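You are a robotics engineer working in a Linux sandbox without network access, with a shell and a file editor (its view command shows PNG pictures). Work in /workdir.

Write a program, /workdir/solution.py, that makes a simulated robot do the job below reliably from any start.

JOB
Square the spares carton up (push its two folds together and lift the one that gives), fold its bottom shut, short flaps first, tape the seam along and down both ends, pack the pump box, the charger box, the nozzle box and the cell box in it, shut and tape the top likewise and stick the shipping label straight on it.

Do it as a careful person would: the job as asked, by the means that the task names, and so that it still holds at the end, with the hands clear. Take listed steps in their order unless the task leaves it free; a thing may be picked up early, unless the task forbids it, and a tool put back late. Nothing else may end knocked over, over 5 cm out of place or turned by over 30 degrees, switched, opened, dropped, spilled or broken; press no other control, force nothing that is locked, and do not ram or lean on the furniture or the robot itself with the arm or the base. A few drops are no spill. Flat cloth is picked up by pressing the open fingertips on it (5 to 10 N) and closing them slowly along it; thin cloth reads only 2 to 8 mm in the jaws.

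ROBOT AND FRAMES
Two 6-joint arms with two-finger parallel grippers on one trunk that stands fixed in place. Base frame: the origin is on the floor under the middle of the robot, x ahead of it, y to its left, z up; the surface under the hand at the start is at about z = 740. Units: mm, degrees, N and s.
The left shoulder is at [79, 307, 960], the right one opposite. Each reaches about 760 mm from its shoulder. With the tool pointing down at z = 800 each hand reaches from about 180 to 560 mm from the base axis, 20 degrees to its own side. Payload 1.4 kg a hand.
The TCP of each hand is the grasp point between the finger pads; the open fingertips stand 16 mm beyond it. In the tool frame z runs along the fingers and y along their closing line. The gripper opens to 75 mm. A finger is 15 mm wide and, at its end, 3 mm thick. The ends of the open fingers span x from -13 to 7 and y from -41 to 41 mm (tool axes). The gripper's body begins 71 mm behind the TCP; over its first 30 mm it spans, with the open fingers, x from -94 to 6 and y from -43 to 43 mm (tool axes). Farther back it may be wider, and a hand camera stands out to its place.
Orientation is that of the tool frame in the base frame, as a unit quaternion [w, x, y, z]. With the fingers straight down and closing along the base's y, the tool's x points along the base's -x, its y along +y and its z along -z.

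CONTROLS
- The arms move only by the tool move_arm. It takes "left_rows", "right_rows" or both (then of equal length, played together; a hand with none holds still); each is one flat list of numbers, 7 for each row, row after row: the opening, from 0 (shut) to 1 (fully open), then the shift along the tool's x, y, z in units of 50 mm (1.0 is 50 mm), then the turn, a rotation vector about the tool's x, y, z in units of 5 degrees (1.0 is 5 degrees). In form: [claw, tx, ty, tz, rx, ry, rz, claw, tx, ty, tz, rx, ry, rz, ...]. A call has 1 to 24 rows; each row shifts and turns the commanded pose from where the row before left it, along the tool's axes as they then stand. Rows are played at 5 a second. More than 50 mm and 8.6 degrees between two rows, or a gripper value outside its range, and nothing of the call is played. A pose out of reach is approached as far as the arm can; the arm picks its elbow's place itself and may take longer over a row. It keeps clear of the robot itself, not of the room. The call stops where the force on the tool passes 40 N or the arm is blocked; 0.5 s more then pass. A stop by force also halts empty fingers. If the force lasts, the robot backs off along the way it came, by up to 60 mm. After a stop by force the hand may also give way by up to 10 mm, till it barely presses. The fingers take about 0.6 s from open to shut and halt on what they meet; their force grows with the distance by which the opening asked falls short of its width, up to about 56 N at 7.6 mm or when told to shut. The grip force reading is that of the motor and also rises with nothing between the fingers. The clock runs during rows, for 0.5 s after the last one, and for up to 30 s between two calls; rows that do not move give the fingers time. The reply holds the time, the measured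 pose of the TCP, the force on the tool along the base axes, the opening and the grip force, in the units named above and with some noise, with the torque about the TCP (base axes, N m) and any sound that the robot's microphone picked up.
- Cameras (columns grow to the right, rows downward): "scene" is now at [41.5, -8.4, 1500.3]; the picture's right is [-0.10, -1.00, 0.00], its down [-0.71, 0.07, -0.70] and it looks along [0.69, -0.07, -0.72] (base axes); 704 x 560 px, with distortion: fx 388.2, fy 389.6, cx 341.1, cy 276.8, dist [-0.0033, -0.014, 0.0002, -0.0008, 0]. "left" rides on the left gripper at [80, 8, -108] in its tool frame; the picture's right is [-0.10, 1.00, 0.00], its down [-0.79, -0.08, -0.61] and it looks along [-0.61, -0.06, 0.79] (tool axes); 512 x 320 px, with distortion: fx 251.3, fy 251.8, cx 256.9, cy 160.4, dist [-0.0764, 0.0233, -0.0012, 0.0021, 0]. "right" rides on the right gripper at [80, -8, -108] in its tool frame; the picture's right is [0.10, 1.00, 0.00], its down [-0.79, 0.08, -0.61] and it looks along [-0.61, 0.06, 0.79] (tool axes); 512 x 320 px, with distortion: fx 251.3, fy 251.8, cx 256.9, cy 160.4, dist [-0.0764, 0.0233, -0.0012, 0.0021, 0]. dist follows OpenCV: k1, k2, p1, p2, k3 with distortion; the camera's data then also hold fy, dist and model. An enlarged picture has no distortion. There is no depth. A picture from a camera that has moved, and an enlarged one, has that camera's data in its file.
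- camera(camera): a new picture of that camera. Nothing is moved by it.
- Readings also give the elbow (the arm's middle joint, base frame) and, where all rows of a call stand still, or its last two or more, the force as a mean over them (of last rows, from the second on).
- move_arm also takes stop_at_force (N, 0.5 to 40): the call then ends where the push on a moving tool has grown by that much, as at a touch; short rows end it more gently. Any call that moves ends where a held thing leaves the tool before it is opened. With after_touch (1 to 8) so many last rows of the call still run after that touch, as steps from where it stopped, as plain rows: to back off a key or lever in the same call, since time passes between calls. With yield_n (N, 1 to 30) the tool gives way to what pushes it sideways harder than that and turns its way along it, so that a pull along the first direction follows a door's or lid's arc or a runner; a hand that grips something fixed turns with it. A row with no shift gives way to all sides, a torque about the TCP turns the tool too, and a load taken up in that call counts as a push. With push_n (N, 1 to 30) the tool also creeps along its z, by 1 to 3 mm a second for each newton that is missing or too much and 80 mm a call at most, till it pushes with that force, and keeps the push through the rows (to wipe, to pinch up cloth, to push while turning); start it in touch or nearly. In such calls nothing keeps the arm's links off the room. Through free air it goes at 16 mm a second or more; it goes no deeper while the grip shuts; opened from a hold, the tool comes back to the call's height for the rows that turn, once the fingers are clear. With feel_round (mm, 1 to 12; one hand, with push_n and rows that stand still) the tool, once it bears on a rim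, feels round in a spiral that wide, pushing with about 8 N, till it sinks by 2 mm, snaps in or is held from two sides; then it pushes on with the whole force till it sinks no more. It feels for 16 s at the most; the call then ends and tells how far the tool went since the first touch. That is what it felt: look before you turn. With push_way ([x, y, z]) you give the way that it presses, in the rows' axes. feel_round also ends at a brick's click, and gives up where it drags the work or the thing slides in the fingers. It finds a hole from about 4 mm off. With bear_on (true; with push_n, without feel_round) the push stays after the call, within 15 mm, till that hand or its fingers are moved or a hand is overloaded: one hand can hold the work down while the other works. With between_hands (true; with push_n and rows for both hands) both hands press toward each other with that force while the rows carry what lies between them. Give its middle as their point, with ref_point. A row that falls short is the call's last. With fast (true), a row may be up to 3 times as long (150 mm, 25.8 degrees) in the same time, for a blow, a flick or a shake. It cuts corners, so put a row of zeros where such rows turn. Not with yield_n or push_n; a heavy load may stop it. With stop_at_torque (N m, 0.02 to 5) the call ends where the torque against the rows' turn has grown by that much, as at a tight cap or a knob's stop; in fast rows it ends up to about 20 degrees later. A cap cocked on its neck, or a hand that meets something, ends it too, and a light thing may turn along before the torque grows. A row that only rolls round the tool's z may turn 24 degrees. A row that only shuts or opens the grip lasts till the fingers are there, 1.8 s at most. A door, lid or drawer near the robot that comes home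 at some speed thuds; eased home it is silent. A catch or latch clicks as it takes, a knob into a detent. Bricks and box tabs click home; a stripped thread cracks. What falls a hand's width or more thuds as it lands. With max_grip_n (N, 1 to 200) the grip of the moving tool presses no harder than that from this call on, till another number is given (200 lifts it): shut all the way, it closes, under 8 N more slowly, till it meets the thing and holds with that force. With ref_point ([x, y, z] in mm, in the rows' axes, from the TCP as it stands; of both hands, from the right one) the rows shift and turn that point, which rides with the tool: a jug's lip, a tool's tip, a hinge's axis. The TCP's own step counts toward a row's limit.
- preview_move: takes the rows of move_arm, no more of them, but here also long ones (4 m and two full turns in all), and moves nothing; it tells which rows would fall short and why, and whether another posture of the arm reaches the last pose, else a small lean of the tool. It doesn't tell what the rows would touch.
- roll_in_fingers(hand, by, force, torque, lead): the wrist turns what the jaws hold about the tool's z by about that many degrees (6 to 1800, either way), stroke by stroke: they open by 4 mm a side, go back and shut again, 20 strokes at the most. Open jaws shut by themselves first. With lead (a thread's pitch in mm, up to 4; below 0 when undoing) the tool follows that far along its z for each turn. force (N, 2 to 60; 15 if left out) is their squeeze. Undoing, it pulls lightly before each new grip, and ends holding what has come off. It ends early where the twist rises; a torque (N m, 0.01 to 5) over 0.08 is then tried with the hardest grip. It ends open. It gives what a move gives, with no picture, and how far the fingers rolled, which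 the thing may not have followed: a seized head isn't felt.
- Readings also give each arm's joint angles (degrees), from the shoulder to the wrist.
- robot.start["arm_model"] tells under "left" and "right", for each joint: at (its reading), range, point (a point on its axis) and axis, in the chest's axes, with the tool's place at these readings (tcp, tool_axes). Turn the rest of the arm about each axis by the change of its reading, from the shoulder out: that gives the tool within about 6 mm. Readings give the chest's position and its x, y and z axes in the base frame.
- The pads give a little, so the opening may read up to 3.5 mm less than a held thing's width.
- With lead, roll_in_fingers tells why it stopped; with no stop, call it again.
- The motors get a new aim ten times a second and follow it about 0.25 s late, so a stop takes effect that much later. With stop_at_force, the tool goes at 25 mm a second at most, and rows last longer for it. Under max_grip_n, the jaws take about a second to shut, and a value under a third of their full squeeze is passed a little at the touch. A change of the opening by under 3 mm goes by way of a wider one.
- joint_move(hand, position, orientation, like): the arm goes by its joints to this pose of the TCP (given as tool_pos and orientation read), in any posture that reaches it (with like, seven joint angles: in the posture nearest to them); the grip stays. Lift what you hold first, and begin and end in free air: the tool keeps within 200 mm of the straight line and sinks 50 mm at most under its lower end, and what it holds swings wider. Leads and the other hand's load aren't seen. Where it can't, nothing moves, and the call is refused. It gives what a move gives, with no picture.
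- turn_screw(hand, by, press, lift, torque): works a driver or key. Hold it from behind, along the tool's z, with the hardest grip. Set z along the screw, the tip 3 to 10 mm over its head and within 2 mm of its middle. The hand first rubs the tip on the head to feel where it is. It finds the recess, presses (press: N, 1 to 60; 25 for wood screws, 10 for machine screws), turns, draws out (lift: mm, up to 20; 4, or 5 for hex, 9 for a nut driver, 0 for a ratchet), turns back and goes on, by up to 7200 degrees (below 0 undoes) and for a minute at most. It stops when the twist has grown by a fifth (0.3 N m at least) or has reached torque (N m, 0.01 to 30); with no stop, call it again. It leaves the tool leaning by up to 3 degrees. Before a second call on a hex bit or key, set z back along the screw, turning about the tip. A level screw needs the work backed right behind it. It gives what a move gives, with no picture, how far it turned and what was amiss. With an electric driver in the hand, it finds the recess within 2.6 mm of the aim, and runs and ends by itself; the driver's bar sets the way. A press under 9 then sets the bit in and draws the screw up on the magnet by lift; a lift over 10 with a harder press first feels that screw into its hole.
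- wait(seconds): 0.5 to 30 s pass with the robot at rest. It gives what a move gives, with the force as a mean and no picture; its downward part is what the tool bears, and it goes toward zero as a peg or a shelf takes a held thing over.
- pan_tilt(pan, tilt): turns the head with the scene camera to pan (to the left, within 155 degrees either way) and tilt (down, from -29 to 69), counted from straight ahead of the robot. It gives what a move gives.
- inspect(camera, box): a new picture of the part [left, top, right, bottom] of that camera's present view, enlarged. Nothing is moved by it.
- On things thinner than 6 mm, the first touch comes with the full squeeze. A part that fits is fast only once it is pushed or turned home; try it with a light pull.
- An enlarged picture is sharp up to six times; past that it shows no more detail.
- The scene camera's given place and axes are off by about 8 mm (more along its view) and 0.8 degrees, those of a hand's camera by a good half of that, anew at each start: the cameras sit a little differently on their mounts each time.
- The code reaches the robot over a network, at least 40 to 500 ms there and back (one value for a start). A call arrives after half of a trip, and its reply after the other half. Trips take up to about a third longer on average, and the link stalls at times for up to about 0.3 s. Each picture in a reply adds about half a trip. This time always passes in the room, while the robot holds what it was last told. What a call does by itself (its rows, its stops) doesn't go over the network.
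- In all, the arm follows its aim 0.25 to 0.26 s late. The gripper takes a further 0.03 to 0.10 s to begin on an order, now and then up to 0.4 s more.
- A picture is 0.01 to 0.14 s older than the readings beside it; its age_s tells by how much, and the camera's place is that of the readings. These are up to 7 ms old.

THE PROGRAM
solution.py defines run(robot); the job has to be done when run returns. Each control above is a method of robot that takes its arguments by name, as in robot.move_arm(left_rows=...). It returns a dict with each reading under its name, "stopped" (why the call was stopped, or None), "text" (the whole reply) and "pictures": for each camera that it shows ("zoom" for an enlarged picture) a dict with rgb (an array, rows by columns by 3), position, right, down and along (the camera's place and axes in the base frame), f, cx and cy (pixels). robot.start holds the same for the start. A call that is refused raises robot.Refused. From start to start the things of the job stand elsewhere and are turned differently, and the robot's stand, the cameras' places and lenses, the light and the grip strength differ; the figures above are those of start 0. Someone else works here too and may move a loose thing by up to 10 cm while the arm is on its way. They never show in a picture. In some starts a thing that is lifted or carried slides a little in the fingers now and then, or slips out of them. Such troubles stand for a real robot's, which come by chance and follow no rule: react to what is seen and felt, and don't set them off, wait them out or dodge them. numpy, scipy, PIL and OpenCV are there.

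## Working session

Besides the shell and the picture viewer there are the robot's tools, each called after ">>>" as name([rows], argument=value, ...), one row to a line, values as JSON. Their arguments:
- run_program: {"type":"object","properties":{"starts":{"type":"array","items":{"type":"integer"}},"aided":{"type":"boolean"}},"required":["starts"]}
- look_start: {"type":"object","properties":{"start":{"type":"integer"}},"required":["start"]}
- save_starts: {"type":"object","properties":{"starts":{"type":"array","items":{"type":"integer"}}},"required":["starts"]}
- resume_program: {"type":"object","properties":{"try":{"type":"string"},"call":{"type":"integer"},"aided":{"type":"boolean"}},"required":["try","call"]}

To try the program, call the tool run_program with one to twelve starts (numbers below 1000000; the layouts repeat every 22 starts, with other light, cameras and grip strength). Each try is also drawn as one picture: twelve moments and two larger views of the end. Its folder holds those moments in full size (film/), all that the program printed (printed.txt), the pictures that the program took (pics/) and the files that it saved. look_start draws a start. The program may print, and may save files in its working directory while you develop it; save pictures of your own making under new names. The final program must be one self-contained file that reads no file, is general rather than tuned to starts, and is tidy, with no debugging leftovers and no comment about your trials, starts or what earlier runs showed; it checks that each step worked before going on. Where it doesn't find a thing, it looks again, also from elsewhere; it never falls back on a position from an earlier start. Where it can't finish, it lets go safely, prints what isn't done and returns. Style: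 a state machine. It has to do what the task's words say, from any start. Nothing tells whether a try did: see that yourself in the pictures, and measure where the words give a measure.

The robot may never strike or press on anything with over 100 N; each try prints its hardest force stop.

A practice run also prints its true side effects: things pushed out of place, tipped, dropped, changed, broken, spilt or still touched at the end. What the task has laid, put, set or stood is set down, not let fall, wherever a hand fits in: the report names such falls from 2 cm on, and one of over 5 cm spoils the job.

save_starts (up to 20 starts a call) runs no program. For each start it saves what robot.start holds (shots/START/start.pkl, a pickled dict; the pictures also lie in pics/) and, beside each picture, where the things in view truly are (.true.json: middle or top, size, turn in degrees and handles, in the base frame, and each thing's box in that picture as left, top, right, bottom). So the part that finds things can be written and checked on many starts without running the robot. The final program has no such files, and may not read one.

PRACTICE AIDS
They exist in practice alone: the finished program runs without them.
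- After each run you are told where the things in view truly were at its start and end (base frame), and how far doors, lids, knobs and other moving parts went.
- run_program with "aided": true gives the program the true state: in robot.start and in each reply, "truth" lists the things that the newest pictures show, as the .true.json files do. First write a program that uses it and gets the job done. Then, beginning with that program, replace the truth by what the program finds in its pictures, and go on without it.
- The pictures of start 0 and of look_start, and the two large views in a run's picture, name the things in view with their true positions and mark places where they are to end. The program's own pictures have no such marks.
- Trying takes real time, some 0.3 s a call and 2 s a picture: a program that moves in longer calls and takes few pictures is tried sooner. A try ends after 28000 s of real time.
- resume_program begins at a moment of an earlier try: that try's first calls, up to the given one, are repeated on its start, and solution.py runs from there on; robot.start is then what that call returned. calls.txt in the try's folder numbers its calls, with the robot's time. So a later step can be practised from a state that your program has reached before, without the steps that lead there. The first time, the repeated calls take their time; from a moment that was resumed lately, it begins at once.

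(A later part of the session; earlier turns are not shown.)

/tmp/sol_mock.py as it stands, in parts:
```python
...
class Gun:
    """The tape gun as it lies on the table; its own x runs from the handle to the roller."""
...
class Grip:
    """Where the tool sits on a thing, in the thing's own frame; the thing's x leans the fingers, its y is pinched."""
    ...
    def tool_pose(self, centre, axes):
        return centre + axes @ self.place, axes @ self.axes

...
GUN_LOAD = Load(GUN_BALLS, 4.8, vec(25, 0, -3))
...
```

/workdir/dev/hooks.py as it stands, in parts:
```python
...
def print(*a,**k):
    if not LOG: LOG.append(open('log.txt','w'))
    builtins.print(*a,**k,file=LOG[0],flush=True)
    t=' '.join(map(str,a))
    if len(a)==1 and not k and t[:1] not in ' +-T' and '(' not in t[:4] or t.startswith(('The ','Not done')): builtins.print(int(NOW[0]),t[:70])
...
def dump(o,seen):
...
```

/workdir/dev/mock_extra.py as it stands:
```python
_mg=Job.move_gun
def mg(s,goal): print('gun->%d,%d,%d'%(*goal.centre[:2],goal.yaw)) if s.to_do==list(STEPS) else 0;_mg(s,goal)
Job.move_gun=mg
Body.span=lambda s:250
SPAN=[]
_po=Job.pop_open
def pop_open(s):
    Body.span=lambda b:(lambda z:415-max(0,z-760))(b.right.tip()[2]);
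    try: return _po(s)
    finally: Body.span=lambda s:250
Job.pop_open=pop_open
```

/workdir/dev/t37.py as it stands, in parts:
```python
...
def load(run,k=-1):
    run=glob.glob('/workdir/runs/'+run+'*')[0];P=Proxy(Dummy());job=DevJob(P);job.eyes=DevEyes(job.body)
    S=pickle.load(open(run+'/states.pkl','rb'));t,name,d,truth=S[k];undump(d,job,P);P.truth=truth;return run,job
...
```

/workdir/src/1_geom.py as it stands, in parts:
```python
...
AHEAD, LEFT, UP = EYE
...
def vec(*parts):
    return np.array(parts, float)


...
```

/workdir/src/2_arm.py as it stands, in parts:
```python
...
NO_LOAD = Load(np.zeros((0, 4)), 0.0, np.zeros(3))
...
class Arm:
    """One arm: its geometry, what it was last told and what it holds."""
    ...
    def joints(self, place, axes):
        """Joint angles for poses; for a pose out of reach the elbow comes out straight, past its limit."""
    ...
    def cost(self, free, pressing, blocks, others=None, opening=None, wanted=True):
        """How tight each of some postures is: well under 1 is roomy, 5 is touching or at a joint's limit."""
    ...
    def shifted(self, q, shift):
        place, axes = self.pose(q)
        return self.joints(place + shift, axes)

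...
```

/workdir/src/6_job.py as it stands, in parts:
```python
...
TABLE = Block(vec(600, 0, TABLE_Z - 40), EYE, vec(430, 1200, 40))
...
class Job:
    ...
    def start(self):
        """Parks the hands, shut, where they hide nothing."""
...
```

```bash
cd /workdir; sed -n 800,1314p src/6_job.py
```

```text
    def grip_cost(self, arm, name, thing, grip):
        """How tight it is to take or lay a thing there (or at each of many places) with that grip."""
        q = arm.joints(*grip.tool_pose(thing.centre, thing.axes))
        both = np.array([q, arm.shifted(q, UP * 50)])
        return arm.cost(both, both, self.room(name) + self.carton.blocks(), opening=grip.width + 26).max(0)

    def take(self, arm, name, grip):
        thing = self.lying[name]
        q = arm.joints(*grip.tool_pose(thing.centre, thing.axes))
        arm.opening = arm.width = grip.width + 26
        self.approach(arm, arm.shifted(q, UP * 50))
        self.body.trim(arm, q)
        self.close_on(arm, Held(name, grip, thing))
        del self.lying[name]
        if name == "gun":
            self.gun_home = self.gun_home or thing
        self.rest[arm] = arm.shifted(q, UP * 25)
        self.body.move({arm: arm.bearing(self.rest[arm])}, pace=8.0)

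    def close_on(self, arm, held):
        opening = arm.opening
        self.body.grip(arm, 0.0, 200 if held.name == "gun" else 35)
        self.trace("grip", held.name, arm.width)
        if not -4.5 < arm.width - held.grip.width < 3:
            self.body.grip(arm, opening)
            self.lost.update({held.name} & set(self.lying))
            raise Trouble(f"the {held.name} is not between the fingers")
        self.held[arm], arm.load = held, held.grip.load

    def forget(self, arm):
        self.rest[arm], arm.load = PARKED, NO_LOAD
        return self.held.pop(arm)

    def release(self, arm, play):
        self.body.grip(arm, self.forget(arm).grip.width + play)

    def lay(self, arm, place, check=True):
        """Sets what a hand holds down on the table."""
        name, grip, _ = self.held[arm]
        q = arm.joints(*grip.tool_pose(place.centre, place.axes))
        (self.approach if check else self.travel)(arm, arm.shifted(q, UP * 25))
        self.trace("load", name)
        self.body.move({arm: [arm.bearing(q), arm.shifted(q, -UP * 3)]}, pace=5.0)
        self.release(arm, 26)
        self.lying[name] = place
        self.body.move({arm: arm.shifted(q, UP * 50)})

    # ---- packing

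    def pack(self):
        """Puts the next box into the carton; the left hand brings it nearer first if need be."""
        name = next((name for name in BOX_SIZES if name not in self.packed), None)
        if name is None:
            self.done("pack the boxes")
            return self.fold_short
        self.look_at("carton")
        if self.fetch_back():
            return self.pack
        box, grips = self.look_at(name), self.packing_grips(name)
        grip = min(grips, key=lambda grip: self.grip_cost(self.right, name, box, grip))
        if self.grip_cost(self.right, name, box, grip) > 2:
            self.bring_nearer(name, grips)
            return self.pack
        self.take(self.right, name, grip)
        way = self.way_in(grip, self.lane(name))
        self.approach(self.right, way[0])
        self.set_in(name, way, self.go_in(way))
        return {"pump": self.centre_pump, "charger": self.make_room}.get(name, self.pack)

    def bring_nearer(self, name, grips):
        """Lays a box where the right hand can take it, or else takes away the one that lies there."""
        if self.ferry(name, lambda places: np.min([self.grip_cost(self.right, name, places, grip) for grip in grips], 0)):
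            return
        others = [other for other in self.lying if other not in (name, "gun") and self.may_move(other)]
        if not others:
            raise Trouble(f"no way to bring the {name} box nearer")
        nearest = min(others, key=lambda other: np.linalg.norm(self.lying[other].centre - self.right.base))
        raise InTheWay(nearest, vec(*self.right.base[:2], TABLE_Z, 520)[None])

    def packing_grips(self, name):
        return [box_grip(BOX_SIZES[name] / 2, 0, side, 14 if name in ("nozzle", "cell") else 20) for side in (1, -1)]

    def lane(self, name):
        across, height = LANES[name]
        x, y, _ = self.carton.centre + self.carton.across * across
        return box_block(name, x, y, self.carton.yaw + 90, TABLE_Z + 2 * CARD + height)

    def leaning(self, place):
        """A box's place in the carton, tipped on its near edge as the leaning hand holds it there."""
        across = (place.centre - self.carton.centre) @ self.carton.across
        lean = math.degrees(math.atan2(across - WRIST_LANE, HAND[0]))
        return Block(place.centre + UP * place.half[1] * abs(cos_sin(lean)[1]),
                     turn(self.carton.along, -lean) @ place.axes, place.half)

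    def way_in(self, grip, place):
        """The roomiest way down between the flaps to a box's place, which may be reached either way round."""
        arm, carton, place, options = self.right, self.carton, self.leaning(place), []
        blocks = self.room() + carton.blocks()
        outward = np.cross(place.centre - arm.base, UP)
        highest = carton.top[2] + FLAP + 45 - place.centre[2]
        heights = np.append(np.linspace(highest, 48, 6), (28, 10, 0))
        inward = -carton.across * ((place.centre - carton.centre) @ carton.across)
        centres = place.centre + heights[:, None] * UP + np.interp(heights, (48, 80), (0, 0.5))[:, None] * inward
        for end_for_end, lean in itertools.product((0, 180), (0, 12, 24)):
            axes = turn(outward, np.interp(heights, (highest / 2, highest), (0, lean))) @ place.axes
            way = arm.joints(*grip.tool_pose(centres, axes @ yawed(end_for_end)))
            cost = arm.cost(way[:-1], way[:-1], blocks, opening=grip.width).max()
            options.append((cost + lean / 100 + abs(way[-1, 5]) / 100, way))
        cost, way = min(options, key=lambda option: option[0])
        self.note("in", {arm: Plan(way, way, (), cost)})
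        if cost > ROOMY:
            raise Trouble("no way into the carton")
        return way

    def go_in(self, way):
        """Goes down to where the hand is still clear of the packed boxes; tells how it has to be aimed off there."""
        self.body.move({self.right: self.right.bearing(way[:-4])}, pace=12.0, settle=0)
        return self.body.trim(self.right, way[-4])

    def go_down(self, way, offset):
        """Goes the rest of the way in, and makes sure that nothing held the hand up."""
        arm = self.right
        self.body.move({arm: arm.bearing(arm.shifted(way[-3:-1], offset))}, pace=6.0)
        miss = arm.pose(way[-2])[0] - arm.pose()[0]
        self.trace("down", str(offset), str(miss))
        if miss[2] > -6:
            self.body.move({arm: arm.shifted(arm.told, miss.clip(-4, 4) * (1, 1, 0))}, pace=6.0, settle=1)
            self.body.move({arm: arm.shifted(arm.told, UP * (min(miss[2], 3) - 12))}, pace=5.0)
        self.trace("down", str(arm.pose()[0] - arm.pose(way[-1])[0]))
        if arm.pose()[0][2] > arm.pose(way[-1])[0][2] + 7:
            self.come_out(way)
            raise Trouble("something is in the way inside the carton")

    def come_out(self, way):
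        arm = self.right
        self.body.move({arm: arm.shifted(arm.told, UP * 28)}, pace=7.0, settle=0)
        self.body.move({arm: arm.bearing(way[-4::-1])}, pace=12.0, settle=0)

    def set_in(self, name, way, offset):
        self.go_down(way, offset)
        self.trace("set", name)
        self.release(self.right, 10 if name == "nozzle" else 16)
        self.packed[name] = self.lane(name)
        self.come_out(way)
        self.park(self.right)

    def centre_pump(self):
        """The pump box, the longest, must lie midway, out of the sweep of both short flaps."""
        arm, carton = self.right, self.look_at("carton")
        grip = self.packing_grips("pump")[0]
        pump, goal = self.eyes.packed_box("pump", self.packed["pump"], carton), self.lane("pump")
        if pump is None:
            raise Trouble("the pump box is not to be seen in the carton")
        self.packed["pump"] = pump
        across, along, _ = (pump.centre - goal.centre) @ carton.axes
        twist = wrap(heading(pump.axes[:, 0]) - heading(goal.axes[:, 0]), 180)
        self.trace("pump", across, along, twist)
        patience = 0.5 * self.visits["centre_pump"]
        if abs(along) < 2 + patience and abs(twist) < 4 + patience and abs(across) < 7 + patience:
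            return self.make_room
        way = self.way_in(grip, pump._replace(centre=pump.centre - carton.along * along / 2))
        arm.opening = arm.width = grip.width + 24
        self.travel(arm, way[0])
        offset = self.go_in(way)
        self.go_down(way, offset)
        self.close_on(arm, Held("pump", grip, pump))
        place, axes = arm.pose()
        shift = (goal.centre - pump.centre) * (1, 1, 0)
        way[-4:] = arm.joints(place + shift + vec(48, 28, 10, 0)[:, None] * UP, yawed(-twist) @ axes)
        self.body.move({arm: arm.bearing(arm.shifted(arm.read, offset + UP * 20))}, pace=6.0, settle=0)
        self.set_in("pump", way, self.body.trim(arm, way[-3]))
        return self.centre_pump

    def make_room(self):
        """The fingers go down beside the box packed last and open, which pushes it to the nearer wall."""
        arm, carton = self.right, self.look_at("carton")
        name = list(self.packed)[-1]
        lane, width = LANES[name][0], BOX_SIZES[name][1]
        outward = carton.across * np.sign(lane)
        beside = self.lane(name)._replace(centre=self.lane(name).centre - outward * (width / 2 + 13))
        way = self.way_in(self.packing_grips(name)[0], beside)
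        arm.opening = arm.width = 0.0
        self.travel(arm, way[0])
        self.go_down(way, self.go_in(way))
        place, axes = arm.pose(arm.told)
        stroke = HALF_WIDTH - 45 - width - (beside.centre - carton.centre) @ outward
        for share in np.linspace(0, 1, 9)[1:]:
            arm.opening = 66 * share
            swing = turn(np.cross(outward, UP), math.degrees(stroke * share / HAND[0]))
            self.body.move({arm: arm.joints(place + outward * stroke * share, swing @ axes)}, settle=1)
        arm.opening = 40.0
        self.body.move({arm: arm.told})
        self.trace("set", name)
        self.come_out(way)
        self.park(arm)
        return self.pack

    def make_way(self, name, balls):
        """Lays a thing where it is clear of some balls and of the carton."""
        self.visits["moving the " + name] += 1
        if name == "gun":
            self.move_gun(self.gun_aside(balls))
            return

        standing = Carton(*(self.work_spot(name) if self.spot is None else self.spot), CARRY_YAW, True)

        def crowding(places):
            gaps = np.minimum(gaps_to_balls(box_balls(places), balls), gaps_to_blocks(box_balls(places), self.carton.blocks()))
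            left_of_it = places.centre[:, 1] - standing.centre[1] - HALF_LENGTH
            return 2 * np.exp(-gaps.min(-1).clip(-40) / 40) + np.exp((70 - left_of_it).clip(max=80) / 30)

        self.ferry(name, crowding)

    def free_room(self, name, balls):
        """How far a thing would lie from the others and from the table's edges; balls fill it at each of some places."""
        near, far = self.table
        inside = np.minimum(balls[..., :2] - near, far + (40, 0) - balls[..., :2]).min(-1) - balls[..., 3]
        return np.minimum(gaps_to_blocks(balls, self.room(name)[1:] + self.carton.blocks()), inside).min(-1)

    def ferry(self, name, wish):
        """The left hand lays a box elsewhere on the table; wish tells the cost of places. False if there is none."""
        arm, (near, far) = self.left, self.table
        if arm in self.held:
            box, taking = self.held[arm].origin, [(0.0, self.held[arm].grip)]
        else:
            box = self.lying[name]
            taking = sorted(((self.grip_cost(arm, name, box, grip) + abs(grip.axes[0, 2]) / 3, grip)
                             for grip in leaning_grips(box)), key=lambda option: option[0])
        if taking[0][0] > 2.5 and self.visits["dragging the " + name] < 3:
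            self.drag_box(name)
            return True
        x, y, yaw = np.array(list(itertools.product(np.arange(near[0] + 35, far[0] + 20, 20),
                                                    np.arange(far[1] - 35, far[1] - 480, -20), range(0, 360, 30)))).T
        places = Block(np.column_stack([x, y, 0 * x + box.centre[2]]), yawed(yaw), box.half)
        gaps = self.free_room(name, box_balls(places))
        places, gaps = some_of(places, gaps >= min(8, gaps.max())), gaps[gaps >= min(8, gaps.max())]
        costs = np.exp((5 - gaps) / 12) + wish(places)
        places, costs = some_of(places, np.argsort(costs)[:800]), np.sort(costs)[:800]
        costs = np.array([cost + costs + self.grip_cost(arm, name, places, grip) for cost, grip in taking[:5]])
        which, where = np.unravel_index(costs.argmin(), costs.shape)
        grip, place = taking[which][1], some_of(places, where)
        self.note("ferry", {arm: Plan([arm.joints(*grip.tool_pose(b.centre, b.axes)) for b in (box, place)], 0, (), costs.min())})
        if costs.min() > ROOMY:
            return False
        if arm not in self.held:
            self.take(arm, name, grip)
        self.lay(arm, place)
        self.park(arm)
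        return True

    def drag_box(self, name):
        """Draws a box that can't be gripped where it lies to where it can; pressed behind its middle, it won't tip."""
        box = self.lying[name]
        shifts = np.vstack([CIRCLE * far for far in (30, 55, 80, 105, 130)])
        gaps = np.min([self.free_room(name, box_balls(box._replace(centre=box.centre + shifts * share)))
                       for share in (0.25, 0.5, 0.75, 1)], 0)
        goals = box._replace(centre=box.centre + shifts)
        costs = np.min([self.grip_cost(self.left, name, goals, grip) for grip in leaning_grips(box)], 0)
        shift = shifts[np.argmin(costs + np.exp(np.minimum(-gaps / 6, 3)) + np.linalg.norm(shifts, axis=1) / 200)]
        behind = box.axes[:, 1] * (unit(shift) @ box.axes[:, 1]) * box.half[1] / 2
        self.drag(name, box.centre + UP * box.half[2] - behind, shift, 3.5)

    def drag(self, name, point, shift, force):
        """Presses a fingertip on a point of a thing and draws it over the table."""
        self.visits["dragging the " + name] += 1
        blocks = self.room(name) + self.carton.blocks()
        touches = [Touch(point + shift * share, -UP, (unit(shift) * 0.55 * (share > 0) - UP) * force, blocks, how=GRIPPING)
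                   for share in np.linspace(0, 1, 4)]
        plans, arm = roomiest(lambda arm: ({arm: arm.plan(touches)}, arm), zip(self.body.arms))
        self.what = "drag"
        self.engage(plans, but=name)
        self.lost.add(name)
        self.play(plans, "drag")
        self.let_go({arm: UP})
        self.park(arm)

    # ---- the tape gun

    def gun_cost(self, gun, grip):
        return self.grip_cost(self.right, "gun", gun, grip)

    def gun_aside(self, avoid):
        """A place for the gun that is well clear of some balls and of the carton."""
        gun, (near, far) = self.lying["gun"], self.table
        x, y, yaw = np.array(list(itertools.product(np.arange(near[0], far[0], 25), near[1] + np.arange(30, 260, 15),
                                                    range(-45, 91, 15)))).T
        places = Block(np.column_stack([x, y, 0 * x + gun.centre[2]]), yawed(yaw), None)
        balls = placed(GUN_BALLS, places.centre, places.axes)
        costs = (np.exp((-self.free_room("gun", balls) / 8).clip(max=10)) + np.abs(yaw - gun.yaw) / 300
                 + np.exp(((22 - gaps_to_balls(balls, avoid).min(-1)) / 14).clip(max=10))
                 + 3 * np.exp(-gaps_to_blocks(balls, self.carton.blocks()).min(-1).clip(0) / 90))
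        best = np.argsort(costs)[:600]
        costs = costs[best] + np.min([self.gun_cost(gun, grip) + self.gun_cost(some_of(places, best), grip)
                                      for grip in CARRYING_GRIPS], 0)
        return Gun(*(numbers[best[costs.argmin()]] for numbers in (x, y, yaw)))

    def gun_rest(self):
        """A place near its own, clear of the carton, where the hand can take the gun either way round."""
        home, room, options = self.gun_home or self.lying["gun"], self.room("gun")[1:] + self.carton.blocks(), []
        avoid, roll = vec(*self.carton.middle()[:2], TABLE_Z, 200)[None], home.centre + home.axes @ ROLL
        for dx, dy, yaw in itertools.product(range(-120, 21, 20), range(-20, 81, 25), range(30, 101, 10)):
            gun = Gun(*(roll + vec(dx, dy, 0) - yawed(yaw) @ ROLL)[:2], yaw)
            balls = placed(GUN_BALLS, gun.centre, gun.axes)
            gap = min(gaps_to_blocks(balls, room).min(), gaps_to_balls(balls, avoid).min())
            cost = self.gun_cost(gun, TAPING_GRIP) + math.exp(min(10, (15 - gap) / 15))
            options.append((cost + abs(yaw - home.yaw) / 400 - dx / 1000, gun))
        return min(options, key=lambda option: option[0])[1]

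    def move_gun(self, goal):
        """Lifts the gun a little and lays it elsewhere."""
        if self.right not in self.held:
            gun = self.lying["gun"]
            self.take(self.right, "gun", min(CARRYING_GRIPS, key=lambda grip: self.gun_cost(gun, grip)
                                             + self.gun_cost(goal, grip)))
        self.lay(self.right, goal)
        self.park()

    def fetch_gun(self):
        """Takes the gun with the hand's camera toward the roll; it is turned first if the wrist can't do that."""
        if self.right in self.held:
            return self.tape
        if self.gun_cost(self.look_at("gun"), TAPING_GRIP) < 1.5:
            self.take(self.right, "gun", TAPING_GRIP)
            return self.tape
        self.move_gun(self.gun_rest())
        return self.fetch_gun

    def tape(self):
        """The left hand holds the flaps shut while the roller goes up one end, along the seam and down the other."""
        left, right, body = self.left, self.right, self.body
        if right not in self.held:
            return self.fetch_gun
        self.park(left)
        carton = self.look_at("carton", LONG_FLAPS)
        _, steps = self.plan_taping(carton)
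        self.travel(right, Roller(body, carton).path(IN_SIGHT)[0][0])
        grip = self.eyes.grip_on_gun(right)
        self.trace("gun", grip)
        self.what = "hold"
        self.engage({left: steps["hold"]})
        self.play({left: steps["hold"]}, "hold")
        carton = self.carton = self.eyes.carton(carton.folded(far=90, near=90))
        if left.tip()[2] > carton.top[2] + 14:
            raise Trouble("the long flaps are not held shut")
        roller = Roller(body, carton, grip)
        self.travel(right, roller.path(AT_THE_START)[0][0])
        roller.go(AT_THE_START * 2)
        if not roller.go(UP_THE_END):
            raise Trouble("the tape has not taken hold")
        roller.go(ON_TO_THE_TOP)
        left.opening = FULL_OPENING
        self.let_go({left: UP})
        self.engage({left: steps["anchor"]})
        self.play({left: steps["anchor"]}, "anchor")
        roller.go(ALONG_THE_TOP)
        roller.go(OVER_THE_END + DOWN_THE_END + CUTTING + OFF_THE_END)
        self.let_go({left: UP})
        return self.put_gun_down

    def put_gun_down(self):
        self.park(self.left)
        if self.right in self.held:
            self.move_gun(self.gun_rest())
        return self.check_tape

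    def check_tape(self):
        """A seam that is not taped from end to end and down the end in sight gets another strip."""
        carton = self.look_at("carton", LONG_FLAPS)
        if not self.eyes.taped(carton):
            print("the seam is not taped all along")
            return self.fold_long
        self.carton = carton.folded(**dict.fromkeys(SIDES, 90))
        self.done("tape the bottom" if carton.stilts else "tape the top")
        return self.lay_down if carton.stilts else self.put_gun_back

    def put_gun_back(self):
        gun, home = self.look_at("gun"), self.gun_home
        if np.linalg.norm(gun.centre - home.centre) < 25 and abs(wrap(gun.yaw - home.yaw)) < 12:
            return self.fetch_label
        self.move_gun(home)
        return self.put_gun_back

    def plan_taping(self, carton):
        """The cost of taping a carton that stands so, and the left hand's plans for it."""
        shut = carton.folded(**dict.fromkeys(SIDES, 90))
        room, held, self.right.load = self.room("gun"), self.right.load, TAPING_GRIP.load
        cost, swept = 0.0, {}
        for name, stations in (("hold", IN_SIGHT + AT_THE_START + UP_THE_END + ON_TO_THE_TOP),
                               ("anchor", ALONG_THE_TOP + OVER_THE_END + DOWN_THE_END + CUTTING)):
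            free, pressing = Roller(self.body, carton).path(stations)
            cost += self.right.cost(free, pressing, room, opening=22).max()
            swept[name] = np.vstack([thinned(self.right.balls(free, 22)[0]),
                                     thinned(self.right.balls(free, 22, False)[0]) + vec(0, 0, 0, SELF_GUARD)])
        self.right.load = held
        blocks = room + shut.blocks()
        hold = [Touch(carton.top + carton.along * 75 + UP * up, -UP, -(UP + carton.along / 6) * force, blocks, opening)
                for up, force, opening in ((60, 0, 75), (30, 7, 72), (0, 16, 62))]
        leans = itertools.product(range(-56, 57, 7), (-1, 1))
        choices = np.array([tool_axes(turn(carton.across, lean) @ -UP, carton.across * sign) for lean, sign in leans])
        steps = {"hold": self.left.plan(hold, choices, [swept["hold"]] * 3, swivel=0)}
        for along, across in ((72, 54), (80, 66)):
            point = carton.top + carton.along * along + carton.across * across
            anchor = [Touch(point, -UP, carton.along * 2 - UP * 17, blocks)]
            plan = self.left.plan(anchor, None, [swept["anchor"]])
            if "anchor" not in steps or plan.cost + 0.3 < steps["anchor"].cost:
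                steps["anchor"] = plan
        return cost + total_cost(steps), steps

    # ---- the label

    def fetch_label(self):
        """Pinches the end of the label that stands out from the feeder, and draws the label off."""
        arm, room = self.left, self.room() + self.carton.blocks()
        label = self.label = self.eyes.label(self.label)
        inward = label.axes[:, 0]
        tip = label.centre - inward * (LABEL_SIZE[0] / 2 - PINCH)
        options = []
        for pitch, slant, side in itertools.product((6, 12, 18, 24), (0, -10, -20), (1, -1)):
            axes = turn(label.axes[:, 1], pitch) @ tool_axes(yawed(slant) @ inward, UP * side)
            back, up = vec(45, 25, 0, 10, 40, 100, 100), vec(0, 0, 0, 3, 12, 30, 100)
            way = arm.joints(tip - axes @ FINGERTIP - back[:, None] * inward + up[:, None] * UP, axes)
            cost = arm.cost(way, way, room, opening=24).max()
            options.append((cost + abs(pitch - 12) / 50 + abs(slant) / 50, slant, way))
        cost, self.label_slant, way = min(options, key=lambda option: option[0])
        self.note("label", {arm: Plan(way, way, (), cost)})
        if cost > ROOMY:
            raise Trouble("the label is out of reach")
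        arm.opening = arm.width = 24.0
        self.travel(arm, way[0])
        self.body.trim(arm, way[1])
        self.body.trim(arm, way[2])
        self.body.grip(arm, 0.0, 20)
        self.body.move({arm: way[3:6]}, pace=5.0)
        self.body.move({arm: way[6]})
        self.rest[arm] = arm.told
        if self.eyes.still_there(label):
            self.rest[arm] = PARKED
            raise Trouble("the label has stayed on the feeder")
        return self.stick_label

    def stick_label(self):
        """Lays the label on from its free end; the right hand holds that down while the left one draws off."""
        left, right, body = self.left, self.right, self.body
        carton = self.look_at("carton")
        forward, free, blocks = -carton.along, LABEL_SIZE[0] - PINCH, self.room() + carton.blocks()
        heights = vec(95, 70, 62, 54, 45, 35, 25, 16, 10)
        slack = np.minimum(24, free - np.sqrt(free ** 2 - heights ** 2))
        axes = turn(np.cross(UP, forward), 24) @ tool_axes(yawed(self.label_slant) @ forward,
                                                           UP * np.sign(left.pose()[1][2, 1]))

        def plan(aside):
            tip = carton.top + carton.across * aside - forward * (LABEL_SIZE[0] / 2 - PINCH)
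            way = left.joints(tip + heights[:, None] * UP + slack[:, None] * forward - axes @ FINGERTIP, axes)
            hold = [Touch(tip + forward * 70, -UP, -UP * 7, blocks)]
            return {left: Plan(way, way, (), left.cost(way[:-2], way[:-2], blocks).max()),
                    right: right.plan(hold, None, [thinned(left.balls(way[-1])[0])])}, way

        plans, way = roomiest(plan, zip((LABEL_ASIDE, -LABEL_ASIDE)))
        self.note("stick", plans)
        del plans[left]
        left.load = Load(string_of_balls(FINGERTIP, FINGERTIP + vec(0, -np.sign(axes[2, 1]) * 35, 70), 3, 30), 0, 0 * UP)
        self.travel(left, way[0])
        left.load = NO_LOAD
        body.move({left: left.shifted(way[1:], body.trim(left, way[0]))}, pace=4.0)
        self.engage(plans)
        self.play(plans, "label")
        self.rest[left] = PARKED
        body.grip(left, 8.0)
        body.move({left: left.shifted(left.told, -forward * 45)}, pace=4.0)
        self.let_go({left: UP, right: UP})
        self.park()
        return self.press_label

    def press_label(self):
        """Dabs the label down from end to end with the open fingertips."""
        arm, carton = self.right, self.look_at("carton")
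        label = self.eyes.stuck_label(carton)
        blocks = self.room() + carton.blocks()
        touches = [Touch(label.centre + label.axes[:, 0] * along, -UP, -UP * 8, blocks, 40.0)
                   for along in np.linspace(-49, 49, 8)]
        leans = itertools.product(range(-30, 31, 10), (-1, 1))
        choices = np.array([tool_axes(turn(carton.across, lean) @ -UP, carton.across * sign) for lean, sign in leans])
        plan = arm.plan(touches, choices, swivel=10)
        self.what = "dab"
        self.engage({arm: plan})
        for free, pressing in zip(plan.free, plan.pressing):
            above = arm.shifted(free, UP * 9)
            self.body.move({arm: [above, pressing]}, pace=8.0, settle=3)
            self.trace("dab")
            self.body.move({arm: above}, pace=10.0, settle=1)
        self.let_go({arm: UP})
        self.park()
        return self.check_label

    def check_label(self):
        carton = self.look_at("carton")
        skew = wrap(heading(self.eyes.stuck_label(carton).axes[:, 0]) - heading(carton.along), 180)
        print("The job is done." if abs(skew) < 5 else f"Not done: the label is {abs(skew):.0f} degrees askew.")

    def trace(self, *words):
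        pass


def total_cost(plans):
    return sum(plan.cost for plan in plans.values())


def roomiest(plan, variants):
    """Plans variants until one is roomy, else takes the best; plan gives the hands' plans first."""
    tried = []
    for variant in variants:
        tried.append(plan(*variant))
        if total_cost(tried[-1][0]) < 1:
            break
    return min(tried, key=lambda result: total_cost(result[0]))
```

View /tmp/m.png

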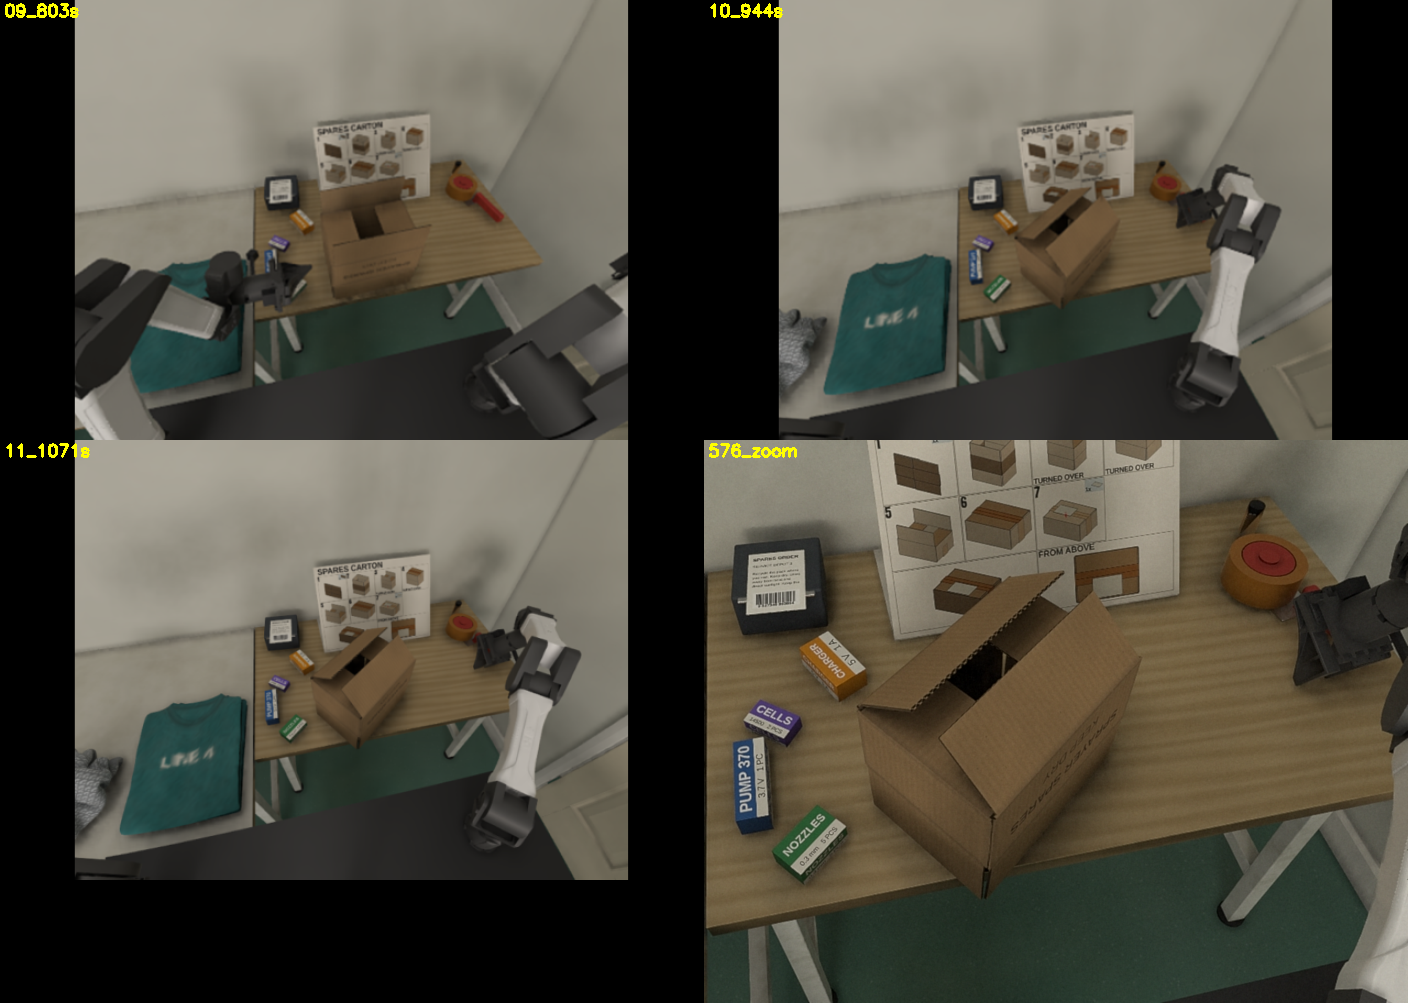

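```bash
cd /workdir; ls shots | tr '\n' ' '; python3 - <<'E'
import json,glob
for s in list(range(0,22))+list(range(100,120)):
    f=glob.glob(f'/workdir/shots/{s}/pics/*scene*.true.json')
    if not f: continue
    d=json.load(open(f[0]))
    if s==9: print(json.dumps(d)[:2500])
E
cat dev/t60.py | head -60; cat dev/mock.py
```

```text
0 1 10 100 101 102 103 104 105 106 107 108 109 11 110 111 112 113 114 115 116 117 118 119 12 13 14 15 16 17 18 19 2 20 21 3 4 5 6 7 8 9 {"time_s": 0.0, "things": [{"name": "pump box", "centre": [515.0, -22.0, 757.0], "size": [105.0, 36.0, 34.0], "yaw": -8.0, "tilt": 0, "foot_top_z": [740.0, 774.0], "box": [303, 259, 319, 301]}, {"name": "spares carton inside", "top": [454.0, -201.0, 828.0], "size": [228.0, 158.0], "yaw": -95.0}, {"name": "charger box", "centre": [648.0, -14.0, 757.0], "size": [85.0, 46.0, 34.0], "yaw": 31.0, "tilt": 0, "foot_top_z": [740.0, 774.0], "box": [285, 224, 318, 257]}, {"name": "nozzle box", "centre": [414.0, 59.0, 754.0], "size": [70.0, 44.0, 28.0], "yaw": -49.0, "tilt": 0, "foot_top_z": [740.0, 768.0], "box": [265, 303, 300, 339]}, {"name": "cell box", "centre": [587.0, 92.0, 751.0], "size": [60.0, 36.0, 22.0], "yaw": -128.0, "tilt": 0, "foot_top_z": [740.0, 762.0], "box": [251, 253, 279, 277]}, {"name": "shipping label", "centre": [773.0, 66.0, 815.0], "size": [76.0, 114.0, 0.0], "yaw": -94.0, "tilt": 0, "foot_top_z": [814.0, 816.0], "box": [251, 182, 279, 213]}, {"name": "spares carton front bottom flap", "centre": [405.0, -197.0, 742.0], "handles": [[374.0, -155.0, 742.0]], "moves": "turns", "axis": [0.09, 1.0, 0.0], "pivot": [448.0, -201.0, 742.0], "now": 0.0, "shut_open": [90.0, 0.0], "box": [339, 291, 439, 329]}, {"name": "spares carton left bottom flap", "centre": [412.0, -162.0, 749.0], "handles": [[375.0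, -186.0, 750.0]], "moves": "turns", "axis": [-0.09, -1.0, 0.03], "pivot": [455.0, -166.0, 749.0], "now": 0.0, "shut_open": [90.0, 0.0], "box": [338, 288, 411, 327]}, {"name": "folded teal t-shirt", "centre": [407.0, 346.0, 769.0], "size": [286.0, 372.0, 20.0], "yaw": -89.0, "tilt": 0, "foot_top_z": [756.0, 781.0], "box": [73, 277, 219, 443]}, {"name": "spares carton back bottom flap", "centre": [390.0, -366.0, 752.0], "handles": [[352.0, -402.0, 752.0]], "moves": "turns", "axis": [-0.09, -1.0, 0.0], "pivot": [433.0, -370.0, 752.0], "now": 0.0, "shut_open": [90.0, 0.0], "box": [406, 281, 509, 321]}, {"name": "folded teal t-shirt", "centre": [415.0, 337.0, 749.0], "size": [286.0, 372.0, 20.0], "yaw": -91.0, "tilt": 0, "foot_top_z": [736.0, 762.0], "box": [140, 279, 225, 430]}, {"name": "spares carton left wall", "centre": [502.0, -170.0, 749.0], "moves": "turns", "axis": [-1.0, 0.09, 0.0], "pivot": [494.0, -255.0, 750.0], "now": 2.0, "shut_open": [90.0, 0.0], "box": [334, 259, 405, 296]}, {"name": "spares carton back wall", "centre": [484.0, -374.0, 752.0], "moves": "turns", "axis": [-1.0, 0.09, 0.0], "pivot": [473.0, -494.0, 750.0], "now": 178.0, "shut_o
exec(open('/workdir/dev/t37.py').read().split("\nif __name__")[0])
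from PIL import Image
import json
def loadjob(run,k=-1):
    sv=pickle.load(open(f'/workdir/runs/{run}/states.pkl','rb'))
    t,name,d,truth=sv[k] if isinstance(k,int) else [x for x in sv if x[1]==k[0]][k[1]]
    P=Proxy(Dummy());job=DevJob(P);job.eyes=DevEyes(job.body);undump(d,job,P);P.truth=truth;return job
def pic(f,job):
    p=json.load(open(f[:-4]+'.json'));p['rgb']=np.array(Image.open(f).convert('RGB'));return View(p,job.eyes.mount,job.eyes.tone),p['rgb'].copy()
if __name__=='__main__':
    job=loadjob('080_start103',('pack',1));v,im=pic('/workdir/runs/082_start103/pics/653_zoom.png',job)
    im=cv2.resize(im,None,fx=2,fy=2);im=(255*(im/255.)**.6).astype(np.uint8)
    R=job.right;q=vec(21.6,39,98.7,36.7,89.4,-69.4);place,axes,pts,lines=R.chain(q)
    P=lambda p:tuple((v.pixels(p)*2).astype(int).tolist())
    ax=lines[4]*np.sign(lines[4][0]);print(pts[4],ax,lines[3])
    for d in range(-40,101,20):
        ring=pts[4]+ax*d+28*np.array([turn(ax,a)@lines[3] for a in range(0,360,15)])
        cv2.polylines(im,[(v.pixels(ring)*2).astype(np.int32)],True,(255,255,0) if d else (255,0,0),1);cv2.putText(im,str(d),P(pts[4]+ax*d),0,.5,(0,255,0))
    for s in job.carton.sheets(): cv2.polylines(im,[(v.pixels(s)*2).astype(np.int32)],True,(0,255,255),1)
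    cv2.circle(im,P(pts[3]),6,(255,0,0),-1)
    cv2.imwrite('/tmp/m.png',im[:800,100:1100,::-1])
"""kinematic mock: python3 mock.py layouts... ; uses ../solution.py (dev build)"""
import sys,json,pickle,os,time,io,contextlib
os.chdir('/tmp');exec(compile(open('/workdir/solution.py').read(),'solution.py','exec'))
def layout(s):
    d={}
    for cam in ('left','right','scene'):
        T=json.load(open(f'/workdir/shots/{s}/pics/000_{cam}.true.json'));T=T['things'] if isinstance(T,dict) else T
        d.update({t['name']:t for t in T})
    f=f'/workdir/runs/039_start{s+22}/log.pkl'
    if os.path.exists(f): d.update(pickle.load(open(f,'rb'))['truth'])
    tb=true_carton(type('P',(),dict(truth={k:dict(v,at=0) for k,v in d.items()}))(),Tube(0,0,0,0))
    sh=d.get('folded teal t-shirt',dict(centre=[257,446]))['centre'];sx=round((sh[0]-7)/50)*50+7;sy=round((sh[1]+4)/50)*50-4
    d.setdefault('carton leaflet',dict(name='carton leaflet',centre=[sx+382,sy-631,873],yaw=-90))
    d.setdefault('red tape gun',dict(name='red tape gun',centre=[tb.foot[0]+69+(60 if s==8 else 0),tb.foot[1]-406,769],yaw=10))
    return d,tb
class Mock:
    class Refused(Exception): pass
    def __init__(s,lay):
        s.A={n:Arm(n) for n in('left','right')};st=pickle.load(open(f'/workdir/shots/{lay}/start.pkl','rb'))
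        s.q={n:np.delete(np.array(st[n+'_joint angles']),2) for n in s.A};s.w={n:75. for n in s.A};s.t=0;s.held={n:False for n in s.A};s.truth,s.tube=layout(lay);s.start=s.reply();s.start['truth']=list(s.truth.values())
    def reply(s):
        r=dict(t=round(s.t,1),stopped=None,text='',heard='rip')
        for n in s.A: r[n+'_joint angles']=np.insert(s.q[n],2,0).tolist();r[n+'_grip_width']=s.w[n]
        return r
    def move_arm(s,**k):
        for n,A in s.A.items():
            if n+'_rows' in k:
                p,R=A.pose(s.q[n]);rows=np.reshape(k[n+'_rows'],(-1,7));assert len(rows)<=24
                for r in rows:
                    assert np.linalg.norm(r[1:4])<=1 and np.linalg.norm(r[4:])*5<=8.6 and 0<=r[0]<=1,r
                    p=p+R@r[1:4]*50;R=R@rotation_of(r[4:]*5)
                s.q[n]=A.joints(p,R);s.w[n]=r[0]*75 if r[0] else (s.w[n]-26 if 'max_grip_n' in k else s.w[n] if s.held[n] else 0);s.held[n]=not r[0] and(s.held[n] or 'max_grip_n' in k)
                if 'max_grip_n' in k and not r[0]: pass
        s.t+=len(rows)*.2+.7;return s.reply()
    def wait(s,seconds): s.t+=seconds;return s.reply()
    def __getattr__(s,k): return lambda **kw:s.reply()
class MockEyes:
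    def __init__(s,body):
        s.body=body;s.T=body.robot.r.truth;s.sightings=[];s.wide=type('W',(),dict(place=vec(41,-8,1500)))
    def xy(s,n,d=0): return (*s.T[n]['centre'][:2],s.T[n]['yaw']+d)
    def table(s):
        x,y,yaw=s.xy('carton leaflet',90);x-=100;return (x,y,yaw),np.array([[x-345,y-460],[x,y+455]])
    def label(s,g): return label_block(*s.xy('shipping label',90))
    def carton(s,g,loose=()): return g
    def tube(s,g): return g or s.body.robot.r.tube
    def missing(s,things): return []
    def taped(s,c): return True
    def grip_on_gun(s,a): return TAPING_GRIP
    def still_there(s,c): return False
    def box(s,n,g,but=()): return g or box_block(n,*s.xy(n+' box'))
    def stuck_label(s,c): return Block(c.top+c.across*LABEL_ASIDE,yawed(c.yaw-90),vec(57,38,0))
    def packed_box(s,n,g,c): return g
    def gun(s,g): return g or Gun(*s.xy('red tape gun'))
    def sight(s,arm,on=False): s.sightings.append((on,));return True
    def calibrate(s): return 30
if os.path.exists('/workdir/dev/mock_extra.py'): exec(open('/workdir/dev/mock_extra.py').read())
def go(lay):
    P=Proxy(Mock(lay));job=DevJob(P);job.eyes=MockEyes(job.body);state=job.start;job.sink=lambda *a:True;out=[];t0=time.time();job.trace=lambda *a:None;job.mock=True
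    job.note=(lambda w,p:(max(x.cost for x in p.values())>1.6 or w in('drag',os.environ.get('W'))) and out.append('%s:%s'%(w,'/'.join('%.1f'%min(x.cost,99) for x in sorted(p.items(),key=lambda i:i[0].name) for x in x[1:])))) if len(LAYS)>1 else job.note
    globals()['print']=builtins.print
    if len(LAYS)>1: globals()['print']=lambda *a,**k:out.append('<'+' '.join(map(str,a)).replace(' is in the way','').replace('the ','')+'>')
    try:
        for _ in range(150):
            if not state or state.__name__==UNTIL: break
            if job.visits[state.__name__]>14: raise Trouble('loop')
            state=job.step(state)
    except (Trouble,Halt) as e: out.append('TROUBLE %s %s'%(state.__name__,e))
    __import__('builtins').print(lay,job.spot,'%ds %dcalls %.0fcpu'%(P.t,P.n,time.time()-t0),' '.join(out),flush=True)
LAYS=[int(a) for a in sys.argv[1:]] or list(range(22))
if __name__=='__main__':
    if len(LAYS)==1: go(LAYS[0])
    else:
        import multiprocessing as mp
        with mp.Pool(2) as p: p.map(go,LAYS,1)
```

```bash
cd /workdir; export OMP_NUM_THREADS=1 OPENBLAS_NUM_THREADS=1; cat > dev/t74.py <<'E'
exec(open('/workdir/dev/t60.py').read().split("\nif __name__=='__main__':\n    job")[0])
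import glob,builtins
print=builtins.print
R=Arm('right')
rows=[]
for s in list(range(0,22))+list(range(100,120)):
    g=None
    for f in glob.glob(f'/workdir/shots/{s}/pics/*.true.json'):
        T=json.load(open(f));T=T['things'] if isinstance(T,dict) else T
        for t in T:
            if t['name']=='red tape gun': g=t
    if g is None: print(s%22,s,'-');continue
    rows.append((s%22,s,g))
for l,s,g in sorted(rows,key=lambda r:r[:2]):
    gun=Gun(*g['centre'][:2],g['yaw'])
    out=[]
    for px in (-70,-100,-120):
      o=[]
      for lean in (10,22,34,46,58):
        gr=Grip(vec(px,-17,-6),lean,1,22,GUN_LOAD);R.load=NO_LOAD
        q=R.joints(*gr.tool_pose(gun.centre,gun.axes));both=np.array([q,R.shifted(q,UP*50)])
        c=R.cost(both,both,[TABLE],opening=48).max()
        o.append('%4.1f'%c if c<99 else '  - ')
      out.append(' '.join(o))
    print(l,s,g['centre'][:2],g['yaw'],' | '.join(out))
E
python3 dev/t74.py
```

```text
0 0 -
1 1 -
2 2 -
3 3 -
4 4 -
5 5 -
6 6 -
7 7 -
8 8 -
9 9 -
10 10 -
11 11 -
12 12 -
13 13 -
14 14 -
15 15 -
16 16 -
17 17 -
18 18 -
19 19 -
20 20 -
21 21 -
12 100 -
13 101 -
14 102 -
15 103 -
16 104 -
17 105 -
18 106 -
19 107 -
20 108 -
21 109 -
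0 110 -
1 111 -
2 112 -
3 113 -
4 114 -
5 115 -
6 116 -
7 117 -
8 118 -
9 119 -
```

```bash
cd /workdir; grep -n "fetch_gun" -A14 runs/095_start9/log.txt | head -70 | cut -c1-260; python3 - <<'E'
import json
d=json.load(open('/workdir/shots/9/pics/000_scene.true.json'))
for t in d['things']:
    if 'gun' in t['name'] or 'tape' in t['name']: print(t)
E
```

```text
93:== fetch_gun 905
94-red[674 -639 11]   !! stop 926.6 stopped in row 5 (right hand): the arm was blocked (hand on something outsi [-0.6, -1.0, 0.0] [-4.4, 3.2, 1.7]
95-  !! stop 929.7 stopped in row 12 (right hand): the arm was blocked (hand on something outs [-0.4, 0.2, -0.4] [-2.8, 1.9, 1.7]
96:fetch_gun: stopped in row 12 (right hand): the arm was blocked (hand on something outside); the commanded pose is now the measured one
97:== fetch_gun 937
98-red[674 -639 11]   !! stop 949.8 stopped in row 4 (right hand): the arm was blocked (hand on something outsi [0.0, 0.6, 0.0] [-5.8, 4.2, 2.1]
99-  !! stop 952.9 stopped in row 12 (right hand): the arm was blocked (hand on something outs [-0.5, 0.9, 0.1] [-0.8, -1.0, 2.8]
100:fetch_gun: stopped in row 12 (right hand): the arm was blocked (hand on something outside); the commanded pose is now the measured one
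101:== fetch_gun 961
102-red[674 -639 11]   !! stop 973.8 stopped in row 3 (right hand): the arm was blocked (hand on something outsi [-0.7, -0.5, 0.1] [-3.4, 2.6, 1.1]
103-  !! stop 976.9 stopped in row 12 (right hand): the arm was blocked (hand on something outs [0.0, -0.4, -0.4] [-3.2, 2.7, 5.5]
104:fetch_gun: stopped in row 12 (right hand): the arm was blocked (hand on something outside); the commanded pose is now the measured one
105:== fetch_gun 985
106-red[674 -639 11]   !! stop 997.4 stopped in row 5 (right hand): the arm was blocked (hand on something outsi [-0.5, 0.1, -1.0] [-3.9, 2.2, 3.0]
107-  !! stop 1000.6 stopped in row 12 (right hand): the arm was blocked (hand on something outs [-0.7, -0.5, -0.4] [-3.9, 3.2, 4.6]
108:fetch_gun: stopped in row 12 (right hand): the arm was blocked (hand on something outside); the commanded pose is now the measured one
109:== fetch_gun 1008
110-red[674 -639 11]   !! stop 1021.0 stopped in row 5 (right hand): the arm was blocked (hand on something outsi [-0.6, 0.1, -0.8] [-4.7, 2.2, 0.3]
111-  !! stop 1024.0 stopped in row 12 (right hand): the arm was blocked (hand on something outs [-0.5, -0.5, -0.6] [-4.5, 2.1, 2.1]
112:fetch_gun: stopped in row 12 (right hand): the arm was blocked (hand on something outside); the commanded pose is now the measured one
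113:== fetch_gun 1032
114-red[674 -640 11]   !! stop 1044.3 stopped in row 5 (right hand): the arm was blocked (hand on something outsi [0.3, 0.4, -1.2] [-5.4, 5.2, 1.7]
115-  !! stop 1047.4 stopped in row 12 (right hand): the arm was blocked (hand on something outs [0.6, -0.4, -0.5] [3.6, -5.0, 2.0]
116:fetch_gun: stopped in row 12 (right hand): the arm was blocked (hand on something outside); the commanded pose is now the measured one
117:== fetch_gun 1055
118-red[674 -639 11]   !! stop 1067.6 stopped in row 5 (right hand): the arm was blocked (hand on something outsi [-0.8, -0.1, 0.4] [-4.4, 3.8, 2.6]
119-  !! stop 1070.7 stopped in row 12 (right hand): the arm was blocked (hand on something outs [-0.8, -0.9, -1.0] [-4.1, 4.1, 5.1]
120:fetch_gun: stopped in row 12 (right hand): the arm was blocked (hand on something outside); the commanded pose is now the measured one
121-HALT
```

```bash
cd /workdir; export OMP_NUM_THREADS=1 OPENBLAS_NUM_THREADS=1; cat > dev/t74.py <<'E'
exec(open('/workdir/dev/t60.py').read().split("\nif __name__=='__main__':\n    job")[0])
import glob,builtins,re
print=builtins.print
R=Arm('right')
rows={}
for f in sorted(glob.glob('/workdir/runs/0[89]*_start*/states.pkl')):
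    s=int(re.search(r'start(\d+)',f).group(1))
    try: sv=pickle.load(open(f,'rb'))
    except Exception as e: continue
    for t,name,d,truth in sv:
        if 'red tape gun' in truth and t<300:
            rows[s]=(s%22,s,truth['red tape gun'],truth.get('carton leaflet'));break
pickle.dump(rows,open('/tmp/guns.pkl','wb'))
for l,s,g,lf in sorted(rows.values(),key=lambda r:r[:2]):
    gun=Gun(*g['centre'][:2],g['yaw'])
    out=[]
    for px in (-70,-100,-120):
      o=[]
      for lean in (10,22,34,46,58):
        gr=Grip(vec(px,-17,-6),lean,1,22,GUN_LOAD);R.load=NO_LOAD
        q=R.joints(*gr.tool_pose(gun.centre,gun.axes));both=np.array([q,R.shifted(q,UP*50)])
        c=R.cost(both,both,[TABLE],opening=48).max()
        o.append('%4.1f'%c if c<99 else '  - ')
      out.append(' '.join(o))
    print('%2d %3d'%(l,s),[int(x) for x in g['centre'][:2]],int(g['yaw']),lf and [int(x) for x in lf['centre'][:2]],' | '.join(out))
E
python3 dev/t74.py
```

```text
 0   0 [544, -656] 10 [739, -335]   -    -   0.0  0.1  7.5 |   -   1.7  0.0  0.1  7.5 |   -   0.1  0.0  0.1  7.5
 1   1 [529, -532] 12 [682, -189]  0.0  0.0  0.0  0.1  7.5 |  0.0  0.0  0.0  0.1  7.5 |  0.0  0.0  0.0  0.1  7.5
 2   2 [544, -606] 10 [739, -285]   -   0.0  0.0  0.1  7.5 |  0.3  0.0  0.0  0.1  7.5 |  0.0  0.0  0.0  0.1  7.5
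 3   3 [544, -606] 10 [739, -285]   -   0.0  0.0  0.1  7.5 |  0.3  0.0  0.0  0.1  7.5 |  0.0  0.0  0.0  0.1  7.5
 4   4 [454, -535] -4 [635, -226]  0.0  0.0  0.0  0.1  7.5 |  0.0  0.0  0.0  0.1  7.5 |  0.0  0.0  0.0  0.1  7.5
 5   5 [682, -558] 12 [782, -191]   -    -    -   0.1  7.5 |   -    -    -   0.1  7.5 |   -    -   0.2  0.1  7.5
 6   6 [566, -486] -1 [774, -174]  0.0  0.0  0.0  0.1  7.5 |  0.0  0.0  0.0  0.1  7.5 |  0.0  0.0  0.0  0.1  7.5
 7   7 [584, -570] 13 [741, -226]   -   0.2  0.0  0.1  7.5 |   -   0.0  0.0  0.1  7.5 |  0.4  0.0  0.0  0.1  7.5
 8   8 [551, -664] 8 [744, -315]   -    -   0.1  0.1  7.5 |   -    -   0.0  0.1  7.5 |   -   0.3  0.0  0.1  7.5
 9   9 [666, -637] 10 [797, -288]   -    -    -    -   7.6 |   -    -    -    -   7.5 |   -    -    -   0.3  7.5
10  10 [498, -489] 3 [743, -167]  0.0  0.0  0.0  0.1  7.5 |  0.0  0.0  0.0  0.1  7.5 |  0.0  0.0  0.0  0.1  7.5
11  11 [542, -483] 9 [737, -167]  0.0  0.0  0.0  0.1  7.5 |  0.0  0.0  0.0  0.1  7.5 |  0.0  0.0  0.0  0.1  7.5
12 100 [578, -470] 13 [734, -140]  0.0  0.0  0.0  0.1  7.5 |  0.0  0.0  0.0  0.1  7.5 |  0.0  0.0  0.0  0.1  7.5
13 101 [544, -556] 10 [739, -235]  0.0  0.0  0.0  0.1  7.5 |  0.0  0.0  0.0  0.1  7.5 |  0.0  0.0  0.0  0.1  7.5
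14  14 [544, -556] 10 [739, -235]  0.0  0.0  0.0  0.1  7.5 |  0.0  0.0  0.0  0.1  7.5 |  0.0  0.0  0.0  0.1  7.5
14 102 [544, -556] 10 [739, -235]  0.0  0.0  0.0  0.1  7.5 |  0.0  0.0  0.0  0.1  7.5 |  0.0  0.0  0.0  0.1  7.5
15 103 [544, -606] 10 [739, -285]   -   0.0  0.0  0.1  7.5 |  0.3  0.0  0.0  0.1  7.5 |  0.0  0.0  0.0  0.1  7.5
16  16 [544, -606] 10 [739, -285]   -   0.0  0.0  0.1  7.5 |  0.3  0.0  0.0  0.1  7.5 |  0.0  0.0  0.0  0.1  7.5
17  17 [502, -499] -5 [629, -168]  0.0  0.0  0.0  0.1  7.5 |  0.0  0.0  0.0  0.1  7.5 |  0.0  0.0  0.0  0.1  7.5
18  18 [494, -456] 10 [689, -135]  0.0  0.0  0.0  0.1  7.5 |  0.0  0.0  0.0  0.1  7.5 |  0.0  0.0  0.0  0.1  7.5
19  19 [494, -606] 10 None  0.0  0.0  0.0  0.1  7.5 |  0.0  0.0  0.0  0.1  7.5 |  0.0  0.0  0.0  0.1  7.5
20  20 [507, -597] 8 None  0.0  0.0  0.0  0.1  7.5 |  0.0  0.0  0.0  0.1  7.5 |  0.0  0.0  0.0  0.1  7.5
21  21 [594, -506] 10 [789, -185]   -   0.0  0.0  0.1  7.5 |  0.0  0.0  0.0  0.1  7.5 |  0.0  0.0  0.0  0.1  7.5
```

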